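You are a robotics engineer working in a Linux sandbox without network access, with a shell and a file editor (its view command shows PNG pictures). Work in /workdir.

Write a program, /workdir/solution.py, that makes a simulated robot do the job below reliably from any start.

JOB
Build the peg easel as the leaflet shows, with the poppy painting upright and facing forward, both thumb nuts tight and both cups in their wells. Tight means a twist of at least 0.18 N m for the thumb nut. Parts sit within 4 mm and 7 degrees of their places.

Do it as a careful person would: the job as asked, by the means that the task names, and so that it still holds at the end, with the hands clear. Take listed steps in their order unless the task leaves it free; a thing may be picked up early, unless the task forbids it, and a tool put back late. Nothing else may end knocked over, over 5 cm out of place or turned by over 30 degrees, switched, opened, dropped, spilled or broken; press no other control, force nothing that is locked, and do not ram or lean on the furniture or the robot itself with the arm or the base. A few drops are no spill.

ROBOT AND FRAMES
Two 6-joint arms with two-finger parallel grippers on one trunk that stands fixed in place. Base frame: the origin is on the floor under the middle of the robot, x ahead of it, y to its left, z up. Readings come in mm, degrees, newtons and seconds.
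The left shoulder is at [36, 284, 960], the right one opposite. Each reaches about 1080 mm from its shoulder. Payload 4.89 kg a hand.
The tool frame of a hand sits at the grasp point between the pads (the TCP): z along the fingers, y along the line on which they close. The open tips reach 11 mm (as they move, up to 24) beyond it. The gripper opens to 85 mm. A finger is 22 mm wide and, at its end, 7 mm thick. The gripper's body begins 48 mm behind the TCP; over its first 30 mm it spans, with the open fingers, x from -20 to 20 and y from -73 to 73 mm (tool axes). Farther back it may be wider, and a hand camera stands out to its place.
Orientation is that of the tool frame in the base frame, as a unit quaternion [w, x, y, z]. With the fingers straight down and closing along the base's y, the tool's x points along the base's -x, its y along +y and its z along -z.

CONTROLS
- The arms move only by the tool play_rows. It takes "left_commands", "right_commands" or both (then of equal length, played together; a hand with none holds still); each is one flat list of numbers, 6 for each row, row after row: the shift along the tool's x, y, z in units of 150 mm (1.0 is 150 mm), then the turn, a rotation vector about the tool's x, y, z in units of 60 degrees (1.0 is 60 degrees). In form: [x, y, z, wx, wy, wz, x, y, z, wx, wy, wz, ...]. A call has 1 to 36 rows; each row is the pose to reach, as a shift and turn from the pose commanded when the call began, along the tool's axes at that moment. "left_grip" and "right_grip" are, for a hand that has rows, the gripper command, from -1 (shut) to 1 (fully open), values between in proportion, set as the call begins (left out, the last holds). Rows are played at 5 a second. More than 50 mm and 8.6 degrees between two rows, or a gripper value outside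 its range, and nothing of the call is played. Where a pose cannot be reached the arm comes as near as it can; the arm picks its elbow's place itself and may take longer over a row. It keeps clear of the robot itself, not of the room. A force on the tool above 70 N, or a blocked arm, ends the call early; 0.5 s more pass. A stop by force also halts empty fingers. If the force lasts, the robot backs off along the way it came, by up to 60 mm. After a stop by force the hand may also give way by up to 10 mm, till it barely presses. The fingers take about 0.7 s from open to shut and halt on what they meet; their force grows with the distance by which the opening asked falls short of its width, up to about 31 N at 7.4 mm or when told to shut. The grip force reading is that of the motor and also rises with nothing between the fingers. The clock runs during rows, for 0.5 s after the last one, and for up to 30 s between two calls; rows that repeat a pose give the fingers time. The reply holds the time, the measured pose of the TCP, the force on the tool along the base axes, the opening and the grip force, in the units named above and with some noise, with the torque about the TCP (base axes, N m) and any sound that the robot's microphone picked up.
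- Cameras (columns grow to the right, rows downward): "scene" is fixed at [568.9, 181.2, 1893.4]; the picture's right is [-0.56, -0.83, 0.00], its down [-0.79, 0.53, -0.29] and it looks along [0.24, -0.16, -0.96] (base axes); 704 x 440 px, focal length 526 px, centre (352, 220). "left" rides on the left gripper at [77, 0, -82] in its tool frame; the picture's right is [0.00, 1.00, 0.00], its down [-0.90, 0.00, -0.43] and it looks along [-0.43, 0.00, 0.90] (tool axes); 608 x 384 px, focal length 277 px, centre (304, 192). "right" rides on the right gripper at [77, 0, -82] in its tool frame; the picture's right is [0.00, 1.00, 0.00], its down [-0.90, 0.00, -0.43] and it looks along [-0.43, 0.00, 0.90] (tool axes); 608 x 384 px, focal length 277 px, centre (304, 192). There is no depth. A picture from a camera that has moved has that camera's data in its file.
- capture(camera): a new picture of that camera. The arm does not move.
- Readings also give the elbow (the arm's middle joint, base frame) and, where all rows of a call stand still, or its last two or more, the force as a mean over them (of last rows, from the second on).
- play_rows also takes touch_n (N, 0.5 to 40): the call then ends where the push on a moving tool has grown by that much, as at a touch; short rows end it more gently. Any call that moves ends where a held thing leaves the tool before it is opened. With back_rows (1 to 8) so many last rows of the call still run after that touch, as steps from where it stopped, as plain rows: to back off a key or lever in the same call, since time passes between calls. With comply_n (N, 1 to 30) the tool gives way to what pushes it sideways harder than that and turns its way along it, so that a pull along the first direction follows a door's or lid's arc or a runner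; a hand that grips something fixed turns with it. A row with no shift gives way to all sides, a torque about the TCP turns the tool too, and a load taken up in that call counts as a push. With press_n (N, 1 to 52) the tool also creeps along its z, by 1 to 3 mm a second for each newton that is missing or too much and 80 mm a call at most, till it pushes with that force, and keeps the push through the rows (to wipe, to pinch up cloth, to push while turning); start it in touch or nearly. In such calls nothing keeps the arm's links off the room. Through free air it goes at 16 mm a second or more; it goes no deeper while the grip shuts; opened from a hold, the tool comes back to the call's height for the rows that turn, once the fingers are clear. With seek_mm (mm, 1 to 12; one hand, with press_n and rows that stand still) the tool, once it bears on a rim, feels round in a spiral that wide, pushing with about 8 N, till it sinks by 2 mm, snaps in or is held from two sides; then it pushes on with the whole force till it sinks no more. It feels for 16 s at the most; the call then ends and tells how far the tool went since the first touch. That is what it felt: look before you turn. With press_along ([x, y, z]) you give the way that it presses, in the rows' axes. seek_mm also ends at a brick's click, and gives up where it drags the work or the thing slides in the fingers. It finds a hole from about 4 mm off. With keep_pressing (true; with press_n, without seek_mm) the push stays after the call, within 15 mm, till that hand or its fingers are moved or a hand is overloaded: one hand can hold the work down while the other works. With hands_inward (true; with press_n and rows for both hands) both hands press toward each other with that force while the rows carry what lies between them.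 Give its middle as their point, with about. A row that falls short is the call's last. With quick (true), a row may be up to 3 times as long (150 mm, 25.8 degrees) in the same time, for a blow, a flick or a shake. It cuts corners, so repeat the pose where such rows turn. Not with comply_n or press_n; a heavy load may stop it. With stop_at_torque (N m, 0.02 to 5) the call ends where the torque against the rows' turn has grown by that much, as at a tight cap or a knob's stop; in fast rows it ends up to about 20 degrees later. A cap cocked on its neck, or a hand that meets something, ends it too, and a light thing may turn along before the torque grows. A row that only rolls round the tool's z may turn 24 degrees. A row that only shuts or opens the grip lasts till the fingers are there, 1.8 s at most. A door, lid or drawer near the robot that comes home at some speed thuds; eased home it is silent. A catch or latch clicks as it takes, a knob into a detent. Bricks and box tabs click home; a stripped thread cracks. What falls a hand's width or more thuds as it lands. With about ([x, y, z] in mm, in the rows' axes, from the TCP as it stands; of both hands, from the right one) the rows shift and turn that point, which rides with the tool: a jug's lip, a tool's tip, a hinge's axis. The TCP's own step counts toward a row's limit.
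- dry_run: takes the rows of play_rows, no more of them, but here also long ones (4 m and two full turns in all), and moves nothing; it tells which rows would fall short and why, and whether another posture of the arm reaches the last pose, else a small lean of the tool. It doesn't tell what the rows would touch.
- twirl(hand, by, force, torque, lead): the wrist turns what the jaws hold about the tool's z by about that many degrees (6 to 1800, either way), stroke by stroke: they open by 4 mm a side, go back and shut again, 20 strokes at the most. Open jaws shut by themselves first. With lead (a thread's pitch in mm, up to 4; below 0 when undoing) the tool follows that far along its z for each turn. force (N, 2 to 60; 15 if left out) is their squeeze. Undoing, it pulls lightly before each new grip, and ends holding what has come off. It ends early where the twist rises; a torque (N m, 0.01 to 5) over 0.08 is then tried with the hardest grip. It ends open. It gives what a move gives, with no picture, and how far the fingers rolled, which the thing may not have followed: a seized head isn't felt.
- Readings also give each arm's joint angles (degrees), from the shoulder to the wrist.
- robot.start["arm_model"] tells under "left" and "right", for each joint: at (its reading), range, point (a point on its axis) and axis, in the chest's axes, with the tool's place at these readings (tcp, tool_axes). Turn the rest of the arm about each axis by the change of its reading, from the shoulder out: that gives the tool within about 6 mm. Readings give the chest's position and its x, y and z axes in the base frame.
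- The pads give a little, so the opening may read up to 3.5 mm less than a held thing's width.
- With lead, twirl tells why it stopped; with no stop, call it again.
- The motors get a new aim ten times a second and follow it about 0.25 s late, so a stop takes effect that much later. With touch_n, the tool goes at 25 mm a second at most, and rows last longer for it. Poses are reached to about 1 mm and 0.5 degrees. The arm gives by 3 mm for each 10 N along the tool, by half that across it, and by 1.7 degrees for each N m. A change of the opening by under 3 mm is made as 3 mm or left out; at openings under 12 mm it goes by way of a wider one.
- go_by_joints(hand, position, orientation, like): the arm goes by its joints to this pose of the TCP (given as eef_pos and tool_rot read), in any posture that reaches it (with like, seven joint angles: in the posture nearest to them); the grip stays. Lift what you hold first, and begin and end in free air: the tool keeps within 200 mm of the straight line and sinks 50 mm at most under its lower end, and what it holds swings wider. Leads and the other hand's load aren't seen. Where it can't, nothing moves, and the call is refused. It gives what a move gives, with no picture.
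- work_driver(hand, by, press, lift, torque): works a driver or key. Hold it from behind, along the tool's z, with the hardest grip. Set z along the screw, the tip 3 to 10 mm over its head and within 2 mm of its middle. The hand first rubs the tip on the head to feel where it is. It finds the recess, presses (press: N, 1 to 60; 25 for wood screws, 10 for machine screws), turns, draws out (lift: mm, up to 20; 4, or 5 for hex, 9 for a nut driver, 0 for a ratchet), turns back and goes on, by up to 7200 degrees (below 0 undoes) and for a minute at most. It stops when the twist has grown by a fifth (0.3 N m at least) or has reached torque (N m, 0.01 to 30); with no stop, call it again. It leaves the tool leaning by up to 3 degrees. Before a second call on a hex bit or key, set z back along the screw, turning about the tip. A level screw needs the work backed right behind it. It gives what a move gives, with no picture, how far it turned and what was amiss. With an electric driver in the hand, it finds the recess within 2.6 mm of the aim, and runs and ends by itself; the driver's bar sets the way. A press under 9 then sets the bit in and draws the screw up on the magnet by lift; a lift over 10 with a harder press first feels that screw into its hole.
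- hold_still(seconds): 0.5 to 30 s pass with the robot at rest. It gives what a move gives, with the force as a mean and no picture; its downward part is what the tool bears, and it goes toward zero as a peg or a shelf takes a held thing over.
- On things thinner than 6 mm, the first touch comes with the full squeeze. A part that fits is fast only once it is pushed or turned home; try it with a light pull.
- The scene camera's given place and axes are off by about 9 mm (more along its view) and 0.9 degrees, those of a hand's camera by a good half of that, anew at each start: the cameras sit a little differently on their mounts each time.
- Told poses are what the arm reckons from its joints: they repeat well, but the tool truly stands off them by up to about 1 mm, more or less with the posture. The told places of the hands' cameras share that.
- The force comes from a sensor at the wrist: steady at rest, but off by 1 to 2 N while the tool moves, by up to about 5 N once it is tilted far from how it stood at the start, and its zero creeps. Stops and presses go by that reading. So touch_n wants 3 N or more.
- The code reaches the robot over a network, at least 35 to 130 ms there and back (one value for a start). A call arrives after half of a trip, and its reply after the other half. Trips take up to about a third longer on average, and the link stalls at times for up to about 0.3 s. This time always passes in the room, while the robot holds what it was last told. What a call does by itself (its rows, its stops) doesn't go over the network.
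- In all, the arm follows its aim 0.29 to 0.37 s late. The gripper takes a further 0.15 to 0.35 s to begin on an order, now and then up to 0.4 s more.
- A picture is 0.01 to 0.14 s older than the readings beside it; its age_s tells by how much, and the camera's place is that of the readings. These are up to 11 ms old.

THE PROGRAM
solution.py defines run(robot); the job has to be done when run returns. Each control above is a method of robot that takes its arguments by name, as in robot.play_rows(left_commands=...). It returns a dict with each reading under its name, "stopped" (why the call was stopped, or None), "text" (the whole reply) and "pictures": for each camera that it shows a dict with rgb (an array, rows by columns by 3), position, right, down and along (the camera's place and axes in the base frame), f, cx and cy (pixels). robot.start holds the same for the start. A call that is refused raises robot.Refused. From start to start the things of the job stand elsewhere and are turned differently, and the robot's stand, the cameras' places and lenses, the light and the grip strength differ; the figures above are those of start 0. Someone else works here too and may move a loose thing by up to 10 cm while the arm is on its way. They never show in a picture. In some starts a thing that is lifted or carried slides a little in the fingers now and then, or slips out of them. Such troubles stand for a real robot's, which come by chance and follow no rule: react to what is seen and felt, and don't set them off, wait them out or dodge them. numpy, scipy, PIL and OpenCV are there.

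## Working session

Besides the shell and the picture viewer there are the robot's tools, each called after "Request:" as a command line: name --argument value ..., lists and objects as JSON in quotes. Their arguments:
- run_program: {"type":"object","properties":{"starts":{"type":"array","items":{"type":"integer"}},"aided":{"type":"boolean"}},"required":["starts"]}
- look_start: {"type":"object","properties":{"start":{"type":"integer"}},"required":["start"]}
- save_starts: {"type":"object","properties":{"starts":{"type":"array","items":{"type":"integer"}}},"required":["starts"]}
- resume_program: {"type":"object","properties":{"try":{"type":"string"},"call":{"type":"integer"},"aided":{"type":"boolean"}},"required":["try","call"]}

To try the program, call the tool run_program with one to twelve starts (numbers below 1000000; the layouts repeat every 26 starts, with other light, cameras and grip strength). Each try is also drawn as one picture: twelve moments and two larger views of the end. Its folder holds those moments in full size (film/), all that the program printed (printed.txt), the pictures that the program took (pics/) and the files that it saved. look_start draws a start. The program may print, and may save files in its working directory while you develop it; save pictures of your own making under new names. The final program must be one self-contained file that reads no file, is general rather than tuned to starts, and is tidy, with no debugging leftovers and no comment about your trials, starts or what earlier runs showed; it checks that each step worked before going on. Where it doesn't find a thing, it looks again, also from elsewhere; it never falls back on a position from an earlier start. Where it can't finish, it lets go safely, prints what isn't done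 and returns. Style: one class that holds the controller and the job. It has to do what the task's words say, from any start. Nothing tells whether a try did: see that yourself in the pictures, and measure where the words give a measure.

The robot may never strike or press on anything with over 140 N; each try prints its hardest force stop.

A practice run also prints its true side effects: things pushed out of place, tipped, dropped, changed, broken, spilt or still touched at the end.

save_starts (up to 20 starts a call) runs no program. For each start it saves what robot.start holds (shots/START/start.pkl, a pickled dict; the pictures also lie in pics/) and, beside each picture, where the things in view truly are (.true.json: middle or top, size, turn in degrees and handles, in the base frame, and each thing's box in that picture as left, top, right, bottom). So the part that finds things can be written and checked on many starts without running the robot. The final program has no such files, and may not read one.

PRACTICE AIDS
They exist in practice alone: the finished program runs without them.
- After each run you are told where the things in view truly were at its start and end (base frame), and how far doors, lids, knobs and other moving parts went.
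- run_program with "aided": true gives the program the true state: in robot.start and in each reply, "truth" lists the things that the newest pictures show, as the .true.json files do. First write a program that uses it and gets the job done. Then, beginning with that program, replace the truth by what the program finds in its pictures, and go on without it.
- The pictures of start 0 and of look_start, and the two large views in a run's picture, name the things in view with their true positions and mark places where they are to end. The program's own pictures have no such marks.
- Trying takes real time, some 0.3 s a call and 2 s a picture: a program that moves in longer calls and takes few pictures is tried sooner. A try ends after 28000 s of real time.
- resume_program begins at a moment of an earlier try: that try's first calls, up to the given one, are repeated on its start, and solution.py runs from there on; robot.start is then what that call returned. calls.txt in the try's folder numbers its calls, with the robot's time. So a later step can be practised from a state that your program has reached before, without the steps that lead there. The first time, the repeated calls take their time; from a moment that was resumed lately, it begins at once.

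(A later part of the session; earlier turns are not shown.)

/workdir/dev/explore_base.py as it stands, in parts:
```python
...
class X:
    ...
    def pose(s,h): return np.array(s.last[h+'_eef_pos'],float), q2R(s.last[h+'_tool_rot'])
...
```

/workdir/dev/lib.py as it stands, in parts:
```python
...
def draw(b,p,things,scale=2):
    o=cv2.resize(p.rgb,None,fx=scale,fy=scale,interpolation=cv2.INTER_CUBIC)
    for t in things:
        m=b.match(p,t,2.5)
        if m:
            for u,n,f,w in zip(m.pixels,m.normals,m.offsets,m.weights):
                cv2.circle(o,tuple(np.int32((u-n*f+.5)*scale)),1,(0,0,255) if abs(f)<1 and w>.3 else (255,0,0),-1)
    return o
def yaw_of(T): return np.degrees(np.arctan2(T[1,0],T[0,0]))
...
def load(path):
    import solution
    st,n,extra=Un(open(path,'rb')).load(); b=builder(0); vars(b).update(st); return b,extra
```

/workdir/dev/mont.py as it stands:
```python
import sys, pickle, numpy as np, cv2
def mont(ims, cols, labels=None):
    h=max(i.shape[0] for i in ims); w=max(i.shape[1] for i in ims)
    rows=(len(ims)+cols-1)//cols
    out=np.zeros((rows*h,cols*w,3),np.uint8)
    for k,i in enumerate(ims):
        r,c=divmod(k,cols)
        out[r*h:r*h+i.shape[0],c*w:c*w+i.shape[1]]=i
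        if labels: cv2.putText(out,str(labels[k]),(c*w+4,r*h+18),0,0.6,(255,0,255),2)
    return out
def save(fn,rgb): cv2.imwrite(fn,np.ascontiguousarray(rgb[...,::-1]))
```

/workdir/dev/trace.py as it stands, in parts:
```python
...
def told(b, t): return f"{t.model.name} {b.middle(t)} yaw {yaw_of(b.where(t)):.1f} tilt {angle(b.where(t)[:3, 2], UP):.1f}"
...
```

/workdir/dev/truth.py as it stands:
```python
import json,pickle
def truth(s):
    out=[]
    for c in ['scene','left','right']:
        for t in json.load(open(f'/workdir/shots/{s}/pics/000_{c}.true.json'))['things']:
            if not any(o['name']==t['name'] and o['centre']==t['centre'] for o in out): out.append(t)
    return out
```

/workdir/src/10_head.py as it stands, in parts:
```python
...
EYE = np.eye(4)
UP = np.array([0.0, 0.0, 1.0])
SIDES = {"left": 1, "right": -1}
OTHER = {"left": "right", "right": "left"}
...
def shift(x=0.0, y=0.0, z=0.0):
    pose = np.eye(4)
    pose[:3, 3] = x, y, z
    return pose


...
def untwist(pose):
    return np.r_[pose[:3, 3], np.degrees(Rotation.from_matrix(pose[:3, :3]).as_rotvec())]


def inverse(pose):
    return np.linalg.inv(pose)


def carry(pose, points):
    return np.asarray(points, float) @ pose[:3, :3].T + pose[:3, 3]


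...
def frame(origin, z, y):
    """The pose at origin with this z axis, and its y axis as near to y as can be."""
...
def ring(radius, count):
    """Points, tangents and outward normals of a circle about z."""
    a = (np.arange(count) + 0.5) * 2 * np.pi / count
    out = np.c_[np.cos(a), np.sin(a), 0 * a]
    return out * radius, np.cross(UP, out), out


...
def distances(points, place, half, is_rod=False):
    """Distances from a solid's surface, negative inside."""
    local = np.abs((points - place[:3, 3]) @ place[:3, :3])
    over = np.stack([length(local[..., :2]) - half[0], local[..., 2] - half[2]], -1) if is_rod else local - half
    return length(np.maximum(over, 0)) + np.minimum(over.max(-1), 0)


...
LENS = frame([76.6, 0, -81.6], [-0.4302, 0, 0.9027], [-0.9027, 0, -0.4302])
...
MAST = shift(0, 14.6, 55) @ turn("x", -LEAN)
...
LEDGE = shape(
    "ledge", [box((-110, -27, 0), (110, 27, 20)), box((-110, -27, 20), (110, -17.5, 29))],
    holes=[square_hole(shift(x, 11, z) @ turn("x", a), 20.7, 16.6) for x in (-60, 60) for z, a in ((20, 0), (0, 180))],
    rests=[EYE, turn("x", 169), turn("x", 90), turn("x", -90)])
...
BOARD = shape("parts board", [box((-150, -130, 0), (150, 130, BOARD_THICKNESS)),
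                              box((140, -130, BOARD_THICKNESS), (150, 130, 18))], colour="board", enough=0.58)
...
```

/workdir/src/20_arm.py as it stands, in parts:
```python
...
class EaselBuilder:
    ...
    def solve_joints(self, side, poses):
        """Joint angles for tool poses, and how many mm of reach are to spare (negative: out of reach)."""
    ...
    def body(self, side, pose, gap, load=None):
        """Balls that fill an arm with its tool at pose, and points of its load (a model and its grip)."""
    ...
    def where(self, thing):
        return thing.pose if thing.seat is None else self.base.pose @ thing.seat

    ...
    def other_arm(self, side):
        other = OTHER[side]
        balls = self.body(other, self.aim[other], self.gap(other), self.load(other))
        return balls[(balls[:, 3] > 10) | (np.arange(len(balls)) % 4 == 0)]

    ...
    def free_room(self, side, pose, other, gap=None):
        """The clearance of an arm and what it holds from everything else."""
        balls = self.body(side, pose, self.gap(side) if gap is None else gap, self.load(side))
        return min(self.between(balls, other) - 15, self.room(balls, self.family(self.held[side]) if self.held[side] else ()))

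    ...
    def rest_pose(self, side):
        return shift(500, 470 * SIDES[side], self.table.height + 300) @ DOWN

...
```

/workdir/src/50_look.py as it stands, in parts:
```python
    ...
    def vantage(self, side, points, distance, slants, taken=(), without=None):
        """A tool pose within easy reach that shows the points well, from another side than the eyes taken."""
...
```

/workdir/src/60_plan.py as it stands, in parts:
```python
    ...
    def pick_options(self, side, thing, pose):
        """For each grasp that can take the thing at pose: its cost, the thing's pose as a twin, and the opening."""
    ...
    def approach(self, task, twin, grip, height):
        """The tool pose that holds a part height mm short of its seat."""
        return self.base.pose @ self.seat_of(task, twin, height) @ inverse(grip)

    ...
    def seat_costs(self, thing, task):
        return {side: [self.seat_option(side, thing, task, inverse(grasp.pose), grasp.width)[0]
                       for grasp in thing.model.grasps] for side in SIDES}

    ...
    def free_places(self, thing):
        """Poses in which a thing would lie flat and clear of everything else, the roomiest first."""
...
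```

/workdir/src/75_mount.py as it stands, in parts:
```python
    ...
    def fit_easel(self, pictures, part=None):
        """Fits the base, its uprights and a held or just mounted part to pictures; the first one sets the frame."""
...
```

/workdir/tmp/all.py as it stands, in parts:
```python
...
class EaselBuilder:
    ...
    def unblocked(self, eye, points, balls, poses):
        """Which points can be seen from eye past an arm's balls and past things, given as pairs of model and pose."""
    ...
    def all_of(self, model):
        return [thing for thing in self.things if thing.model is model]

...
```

```bash
cd /workdir && sed -n '/^\[136\]/,/^\[163\]/p' runs/016_start0/printed.txt | cut -c1-250; ls runs/016_start0/*.pkl | tr '\n' ' ' | cut -c1-1500; cat > tmp/e.py <<'EOF'
exec(open('/workdir/dev/lib.py').read())
b,(P,t)=load('runs/016_start0/c0157_fit.pkl')
b.fit_easel(P,t)
task=b.stages[0][1][1]
print(b.base.pose[:3,3],yaw_of(b.base.pose),carry(b.base.pose@MAST,[-60,0,0]),t.pose[:3,3],[untwist(p.error) for p in P])
save('tmp/m.png',np.hstack([cv2.resize(draw(b,p,[t,b.base]),None,fx=.75,fy=.75) for p in P]))
EOF
python3 tmp/e.py
```

```text
[136] inspect left upright [863.32 148.78 753.98] yaw -89.8 tilt 90.0 like 0.87 2
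[136] grasp left upright cost 2.3 open 34 tip [ 0.    3.97 99.06] z [ 0.    0.99 -0.14] x [ 0.   -0.14 -0.99] 
[142]     l  {'touch_n': 6} pos [830.3 149.6 773.4] F [-0.1 -0.4  0.4] T [ 0.05 -0.01  0.02] gap 34.3  
[143]     l  {'left_grip': -1.0} pos [830.4 149.7 773.5] F [-0.2 -0.1  1. ] T [ 0.02 -0.05  0.03] gap 20.1  
[145]   grip like 0.92 change [-0.38  0.17 -0.08 -0.02  0.25 -0.07]
[149]   grip like 0.88 change [-0.63 -0.04  1.04 -0.02  0.06  0.07]
[153]   grip2 like 0.7 change [ 0.14 -0.59 -0.57 -0.23 -1.27  0.52]
[153]   fit base [-1.16 -1.27  0.68 -0.07 -0.04  0.  ] part [ 0.37  0.58 -0.43  0.54  0.27 -0.42] like [0.   0.91 0.81 0.72] tops [ 0.2  0.9 -0.1]
[157]   grip2 like 0.68 change [-0.26 -0.37  0.37  1.35 -0.17  0.58]
[157]   fit base [-0.67 -0.84  0.61 -0.02 -0.09  0.03] part [ 0.21  0.34 -0.14 -0.8   0.29 -0.44] like [0.   0.88 0.8  0.69] tops [ 0.   0.9 -0.1]
[157]   aligned [ 0.21  0.15 -0.27  0.24 -0.08 -0.63]
[158]     l  {'touch_n': 5} pos [797.7  35.2 899.5] F [ 2.6  1.  -0.5] T [ 0.03 -0.01 -0.15] gap 20.1 stopped in row 6 (left hand): TOUCH 
[158]   left 36.0
[160]   grip2 like 0.7 change [-0.04 -0.26 -0.41  0.97 -0.26  0.43]
[160]   fit base [-0.98 -1.01  0.61 -0.03 -0.05 -0.08] part [ 0.15  0.39 -0.13 -0.92  0.12 -0.51] like [0.76 0.89 0.81 0.72] tops [ 0.3  0.8 -0.1]
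[161]     l  {'press_n': 8, 'press_along': [0.99, 0.01, 0.15], 'seek_mm': 4} pos [796.4  39.4 892.5] F [1.8 1.2 0.4] T [ 0.09 -0.01 -0.11] gap 20.1 stopped in row 4 (left hand): it sank and bears again, or is held from two sides {'the left tool went 
[163]   grip2 like 0.73 change [-1.08 -0.12 -0.4   2.19  3.97  0.31]
runs/016_start0/c0055_move.pkl runs/016_start0/c0055_stock.pkl runs/016_start0/c0078_install.pkl runs/016_start0/c0101_fit.pkl runs/016_start0/c0108_fit.pkl runs/016_start0/c0112_fit.pkl runs/016_start0/c0116_fit.pkl runs/016_start0/c0120_fit.pkl runs/016_start0/c0123_fit.pkl runs/016_start0/c0130_fit.pkl runs/016_start0/c0130_install.pkl runs/016_start0/c0153_fit.pkl runs/016_start0/c0157_fit.pkl runs/016_start0/c0160_fit.pkl runs/016_start0/c0163_fit.pkl runs/016_start0/c0167_fit.pkl runs/016_start0/c0171_fit.pkl runs/016_start0/c0175_fit.pkl runs/016_start0/c0184_fit.pkl runs/016_start0/c0184_install.pkl runs/016_start0/c0211_fit.pkl runs/016_start0/c0218_fit.pkl runs/016_start0/c0221_fit.pkl runs/016_start0/c0224_fit.pkl runs/016_start0/c0230_fit.pkl runs/016_start0/c0230_install.pkl runs/016_start0/c0259_fit.pkl runs/016_start0/c0265_fit.pkl runs/016_start0/c0268_fit.pkl runs/016_start0/c0271_fit.pkl runs/016_start0/c0280_fit.pkl runs/016_start0/c0295_fit.pkl runs/016_start0/c0298_fit.pkl runs/016_start0/c0301_fit.pkl runs/016_start0/c0310_fit.pkl runs/016_start0/c0310_move.pkl runs/016_start0/c0339_install.pkl runs/016_start0/c0354_recover.pkl runs/016_start0/c0363_install.pkl runs/016_start0/c0363_recover.pkl runs/016_start0/c0365_recover.pkl runs/016_start0/c0376_install.pkl runs/016_start0/c0376_recover.pkl runs/016_start0/c0379_recover.pkl runs/016_start0/c0390_install.pkl runs/016_start0/c0390_recover.pkl 
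[781.38 -24.73 740.4 ] -90.53420763426459 [796.67  35.16 795.34] [797.6   34.94 798.96] [array([0., 0., 0., 0., 0., 0.]), array([ 0.94,  0.79, -1.05, -0.34,  0.06, -0.02])]
```

View /workdir/tmp/m.png

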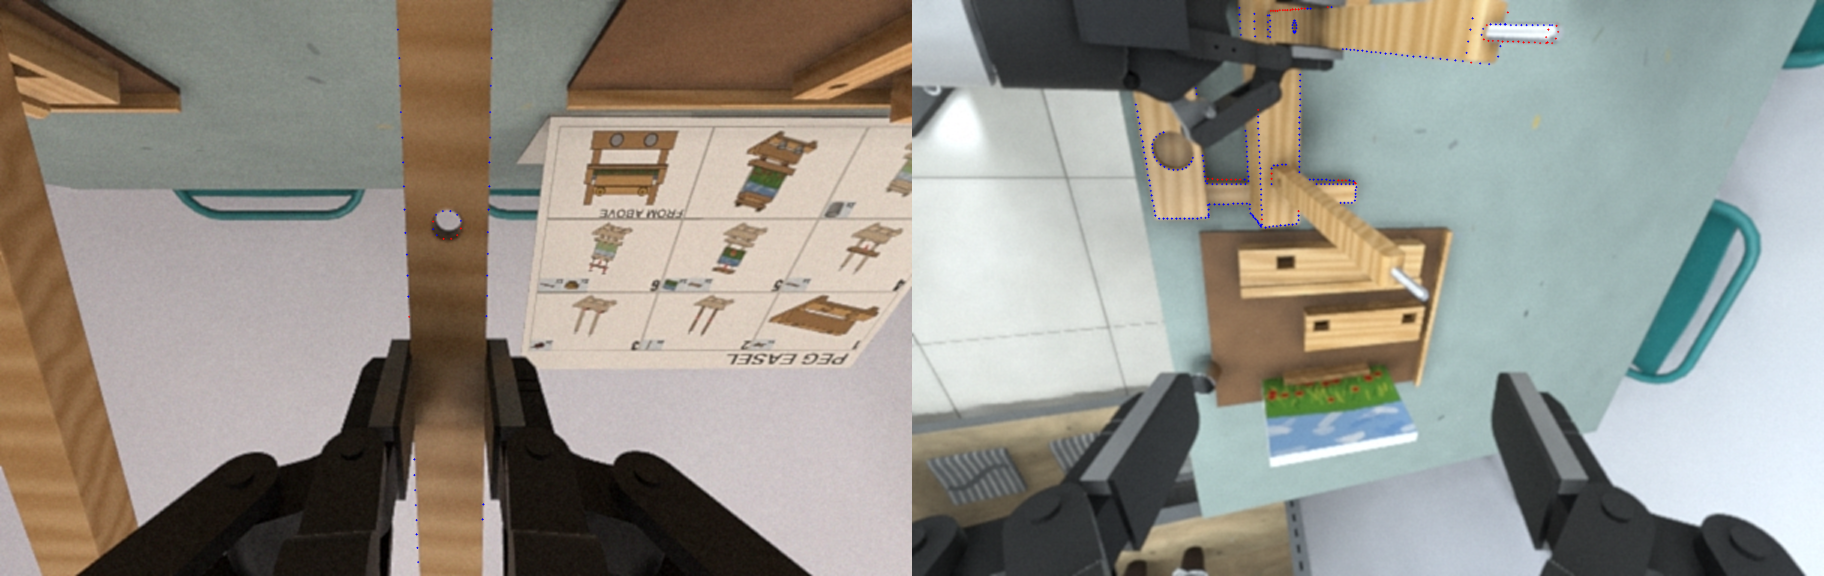

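```bash
cd /workdir && cat > tmp/e.py <<'EOF'
exec(open('/workdir/dev/lib.py').read())
b,(P,t)=load('runs/016_start0/c0157_fit.pkl')
task=b.stages[0][1][1]
points = np.vstack([carry(t.pose, ring(15, 8)[0] + mouth - 2 * UP) for mouth in task.mouths])
for d in (190,240,300):
  for sl in ((45,60,72),(20,32)):
    t0=time.time(); p=b.vantage('right',points,d,sl,[carry(b.aim['left'],LENS[:3,3])]); 
    print(d,sl,p if p is None else (carry(p,LENS[:3,3])-points.mean(0),b.unblocked(carry(p,LENS[:3,3]),points,b.body('left',b.aim['left'],20),[(q.model,b.where(q)) for q in b.things]).mean()),time.time()-t0)
b,_=load('runs/016_start0/c0339_install.pkl')
task=b.stages[1][1][0]; t=b.all_of(LEDGE)[0]
sc=b.seat_costs(t,task); print({k:np.array(v) for k,v in sc.items()})
for s in SIDES: print(s,{k:(round(v[0],1),v[2]) for k,v in b.pick_options(s,t,t.pose).items()})
for k,g in enumerate(LEDGE.grasps): print(k,g.pose[:3,3],g.pose[:3,2],g.pose[:3,0])
b,_=load('runs/016_start0/c0354_recover.pkl')
t=b.held['right']; 
pl=b.free_places(t); print(len(pl)); 
for p in pl[:3]:
    goal=shift(z=40)@p@inverse(t.grip); o=b.other_arm('right'); print(p[:3,3],yaw_of(p),b.solve_joints('right',[b.aim['right'],goal]),[b.free_room('right',q,o) for q in (b.aim['right'],goal)])
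EOF
python3 tmp/e.py
```

```text
190 (45, 60, 72) None 0.3254969120025635
190 (20, 32) None 0.27739620208740234
240 (45, 60, 72) (array([ -52.48, -214.7 ,   97.88]), np.float64(0.75)) 2.1430256366729736
240 (20, 32) (array([ -75.8 , -131.29,  188.27]), np.float64(0.75)) 0.7187528610229492
300 (45, 60, 72) (array([ -22.94, -233.75,  190.09]), np.float64(0.75)) 0.4142320156097412
300 (20, 32) (array([  50.36, -123.23,  271.24]), np.float64(0.75)) 0.23968124389648438
{'left': array([ inf,  inf,  inf, 0.85, 1.3 , 0.75,  inf,  inf,  inf,  inf,  inf,  inf,  inf,  inf,  inf,  inf,  inf,  inf]), 'right': array([ inf,  inf,  inf,  inf,  inf,  inf,  inf,  inf, 0.86,  inf, 0.77, 1.32,  inf,  inf,  inf,  inf,  inf,  inf])}
left {}
right {6: (np.float64(7.7), 61), 7: (np.float64(8.1), 61), 12: (np.float64(0.8), 68), 16: (np.float64(1.4), 68), 17: (np.float64(1.8), 68)}
0 [98.85  0.   25.06] [-0.34  0.   -0.94] [-0.94  0.    0.34]
1 [98.85  0.   25.06] [-0.34  0.   -0.94] [ 0.94  0.   -0.34]
2 [100.63   0.    25.32] [-0.5   0.   -0.87] [-0.87  0.    0.5 ]
3 [100.63   0.    25.32] [-0.5   0.   -0.87] [ 0.87  0.   -0.5 ]
4 [102.23   0.    24.89] [-0.64  0.   -0.77] [-0.77  0.    0.64]
5 [102.23   0.    24.89] [-0.64  0.   -0.77] [ 0.77  0.   -0.64]
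6 [-98.85   0.    25.06] [ 0.34  0.   -0.94] [-0.94  0.   -0.34]
7 [-98.85   0.    25.06] [ 0.34  0.   -0.94] [0.94 0.   0.34]
8 [-100.63    0.     25.32] [ 0.5   0.   -0.87] [-0.87  0.   -0.5 ]
9 [-100.63    0.     25.32] [ 0.5   0.   -0.87] [0.87 0.   0.5 ]
10 [-102.23    0.     24.89] [ 0.64  0.   -0.77] [-0.77  0.   -0.64]
11 [-102.23    0.     24.89] [ 0.64  0.   -0.77] [0.77 0.   0.64]
12 [-0.   0.  22.5] [ 0.  0. -1.] [-1.  0. -0.]
13 [-0.   0.  22.5] [ 0.  0. -1.] [1. 0. 0.]
14 [ 3.85  0.   25.06] [-0.34  0.   -0.94] [-0.94  0.    0.34]
15 [ 3.85  0.   25.06] [-0.34  0.   -0.94] [ 0.94  0.   -0.34]
16 [-3.85  0.   25.06] [ 0.34  0.   -0.94] [-0.94  0.   -0.34]
17 [-3.85  0.   25.06] [ 0.34  0.   -0.94] [0.94 0.   0.34]
32
[827.11 180.   746.  ] 180.0 (array([[   7.71,   40.27,   95.06,  154.92,   92.13,    8.73],
       [  25.64,   83.82,    0.  ,   65.43,   82.39, -155.6 ]]), array([261.8, -99. ])) [np.float64(28.10206870660972), np.float64(-21.043926653313434)]
[827.11 180.   746.  ] 0.0 (array([[  7.71,  40.27,  95.06, 154.92,  92.13,   8.73],
       [ 36.31,  60.59,  53.25, 130.58, 100.84,  34.7 ]]), array([261.8 ,  83.47])) [np.float64(28.10206870660972), np.float64(17.856105571609064)]
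[857.11 180.   746.  ] 180.0 (array([[   7.71,   40.27,   95.06,  154.92,   92.13,    8.73],
       [  24.99,   83.97,    0.  ,   65.49,   82.59, -156.22]]), array([261.8, -99. ])) [np.float64(28.10206870660972), np.float64(-19.57204614071264)]
```

```bash
cd /workdir && cat >> dev/lib.py <<'EOF'
def why(b,side,poses,gap,without=()):
    j,sp=b.solve_joints(side,poses); best=(99,)
    if sp.min()<3: return f'reach {sp.round()} {j[np.argmin(sp)].round()}'
    for k,pose in enumerate(poses):
        balls=b.body(side,pose,gap); balls[:,3]+=4*(balls[:,3]>12)
        h=(balls[:,2]-740-balls[:,3])*6; i=np.argmin(h)
        if h[i]<best[0]: best=(round(h[i],1),'table',k,carry(inverse(pose),balls[i,:3]).round(),balls[i,3])
        for t in b.things:
            if any(t is w for w in without): continue
            for place,half,r in t.model.solids:
                d=(distances(balls[:,:3],b.where(t)@place,half,r)-balls[:,3])*(6 if t.model is BOARD else 1); i=np.argmin(d)
                if d[i]<best[0]: best=(round(d[i],1),t.model.name,k,carry(inverse(pose),balls[i,:3]).round(),balls[i,3])
    return best
EOF
cat > tmp/e.py <<'EOF'
exec(open('/workdir/dev/lib.py').read())
b,_=load('runs/016_start0/c0339_install.pkl')
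task=b.stages[1][1][0]; t=b.all_of(LEDGE)[0]
for k in range(6,12):
    g=LEDGE.grasps[k]; tool=t.pose@g.pose
    print(k,'pick',why(b,'right',[tool, tool @ shift(z=-20), tool @ shift(z=-60), shift(z=40) @ tool],61,[t]))
    path=[b.approach(task,EYE,inverse(g.pose),h) for h in np.linspace(0,231,8)]
    print('   seat',why(b,'right',[path[0]@shift(z=-45)]+path,64,[t]))
EOF
python3 tmp/e.py
```

```text
6 pick (np.float64(1.3), 'base', 0, array([  0.,  53., -34.]), np.float64(17.0))
   seat (np.float64(-6.5), 'upright', 1, array([ -44.,    0., -102.]), np.float64(29.0))
7 pick (np.float64(1.3), 'base', 0, array([  0., -54., -34.]), np.float64(17.0))
   seat (np.float64(-26.5), 'upright', 1, array([ 84.,  -7., -98.]), np.float64(23.0))
8 pick (np.float64(0.7), 'base', 0, array([  0.,  54., -34.]), np.float64(17.0))
   seat (np.float64(14.6), 'upright', 1, array([ -44.,    0., -102.]), np.float64(29.0))
9 pick (np.float64(0.7), 'base', 0, array([  0., -54., -34.]), np.float64(17.0))
   seat (np.float64(-16.0), 'upright', 1, array([ 84.,  -7., -98.]), np.float64(23.0))
10 pick (np.float64(0.1), 'base', 0, array([  0.,  54., -34.]), np.float64(17.0))
   seat (np.float64(17.5), 'upright', 1, array([-11.,  32.,  18.]), np.float64(0.0))
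11 pick (np.float64(0.1), 'base', 0, array([  0., -54., -34.]), np.float64(17.0))
   seat (np.float64(8.0), 'upright', 1, array([ 84.,  -7., -98.]), np.float64(23.0))
```

```bash
cd /workdir && cat runs/016_start0/pics/003_left.json | head -c 600; ls runs/016_start0/pics | grep png | head -30 | tr '\n' ' '; cat >> dev/lib.py <<'EOF'
import json
def pics_of(b,run,upto,first=1):
    out=[]
    for f in sorted(glob.glob(f'/workdir/runs/{run}/pics/*.png')):
        n,side=f.split('/')[-1][:-4].split('_')
        if side=='scene' or not first<=int(n)<=upto: continue
        s=json.load(open(f[:-4]+'.json')); told=frame(s['position'],s['along'],s['down']); o=OTHER[side]
        out.append(Record(side=side,rgb=cv2.imread(f)[...,::-1].copy(),f=s['f'],gap=85,layers={},centre=np.array([s['cx'],s['cy']])-.5,told=told,error=EYE,tools={side:told@inverse(LENS),o:b.rest_pose(o)},other=b.body(o,b.rest_pose(o),85),n=int(n)))
    return out
EOF
python3 - <<'EOF'
import sys; sys.path.insert(0,'dev')
from truth import truth
for s in range(26):
    T=truth(s); g=lambda n:[t for t in T if n in t['name']]
    u,l=g('upright parts board'),g('ledge parts board')
    f=lambda q:(q[0]['centre'][:2],q[0]['yaw']) if q else None
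    print(s,f(u),f(l),f(g('base')),'ledge',f(g('canvas ledge')),len(T))
EOF
```

```text
000_left.png 000_right.png 000_scene.png 004_left.png 006_left.png 009_left.png 011_left.png 014_left.png 016_left.png 020_right.png 023_right.png 025_right.png 028_right.png 032_right.png 034_right.png 038_left.png 041_left.png 043_left.png 046_left.png 048_left.png 051_left.png 056_right.png 058_right.png 061_right.png 065_right.png 067_right.png 070_right.png 072_right.png 076_right.png 081_right.png 0 ([860.0, 245.0], -90.0) ([859.0, -292.0], -91.0) ([813.0, -14.0], 0.0) ledge ([861.0, -203.0], -1.0) 15
1 None ([812.0, -393.0], -94.0) ([796.0, -116.0], 6.0) ledge ([817.0, -304.0], -4.0) 14
2 ([810.0, 145.0], -90.0) ([810.0, -405.0], -90.0) ([784.0, -111.0], 88.0) ledge ([810.0, -316.0], 0.0) 15
3 ([811.0, 243.0], -90.0) ([810.0, -305.0], -90.0) ([856.0, -35.0], -98.0) ledge ([810.0, -216.0], 0.0) 15
4 ([864.0, 292.0], -84.0) ([860.0, -255.0], -90.0) ([913.0, 15.0], -89.0) ledge ([860.0, -166.0], 0.0) 15
5 None ([810.0, -348.0], -93.0) ([845.0, -72.0], -92.0) ledge ([834.0, -258.0], 6.0) 14
6 ([810.0, 245.0], -90.0) ([810.0, -305.0], -90.0) ([866.0, -31.0], 86.0) ledge ([810.0, -216.0], 0.0) 15
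7 None None ([861.0, 71.0], -95.0) ledge ([868.0, -109.0], 0.0) 13
8 ([809.0, 146.0], -84.0) ([791.0, -394.0], -87.0) ([819.0, -130.0], -90.0) ledge ([786.0, -305.0], 3.0) 15
9 ([810.0, 195.0], -90.0) ([791.0, -341.0], -91.0) ([847.0, -71.0], -91.0) ledge ([792.0, -252.0], -1.0) 15
10 None ([861.0, -287.0], -88.0) ([876.0, -24.0], -4.0) ledge ([859.0, -198.0], 2.0) 14
11 None None ([832.0, -27.0], -90.0) ledge ([781.0, -213.0], 6.0) 13
12 ([921.0, 142.0], -87.0) None ([876.0, -131.0], 9.0) ledge ([920.0, -313.0], 1.0) 14
13 ([810.0, 345.0], -90.0) ([802.0, -203.0], -91.0) ([830.0, 65.0], -85.0) ledge ([804.0, -114.0], -1.0) 15
14 None None ([880.0, -30.0], 83.0) ledge ([868.0, -214.0], 1.0) 13
15 ([810.0, 145.0], -90.0) ([829.0, -398.0], -93.0) ([811.0, -126.0], -92.0) ledge ([835.0, -309.0], -3.0) 15
16 None ([926.0, -392.0], -87.0) ([919.0, -130.0], -90.0) ledge ([922.0, -303.0], 3.0) 14
17 ([810.0, 195.0], -90.0) ([810.0, -355.0], -90.0) ([779.0, -72.0], -93.0) ledge ([740.0, -248.0], 172.0) 15
18 None None ([929.0, -140.0], 7.0) ledge ([910.0, -316.0], 0.0) 13
19 ([860.0, 245.0], -90.0) ([860.0, -298.0], -95.0) ([907.0, -18.0], -88.0) ledge ([867.0, -209.0], -5.0) 15
20 ([810.0, 295.0], -90.0) None ([817.0, 32.0], -93.0) ledge ([810.0, -166.0], 0.0) 14
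21 ([867.0, 293.0], -90.0) None ([900.0, 28.0], -91.0) ledge ([859.0, -150.0], 1.0) 14
22 ([810.0, 195.0], -90.0) ([797.0, -349.0], -87.0) ([835.0, -72.0], -93.0) ledge ([792.0, -260.0], 3.0) 15
23 ([810.0, 345.0], -90.0) ([810.0, -205.0], -90.0) ([882.0, 56.0], -93.0) ledge ([810.0, -116.0], 0.0) 15
24 ([860.0, 245.0], -90.0) ([859.0, -298.0], -91.0) ([874.0, -24.0], -90.0) ledge ([860.0, -209.0], -1.0) 15
25 ([810.0, 245.0], -90.0) ([817.0, -300.0], -93.0) ([818.0, -19.0], -90.0) ledge ([834.0, -210.0], -4.0) 15cat: runs/016_start0/pics/003_left.json: No such file or directory
```

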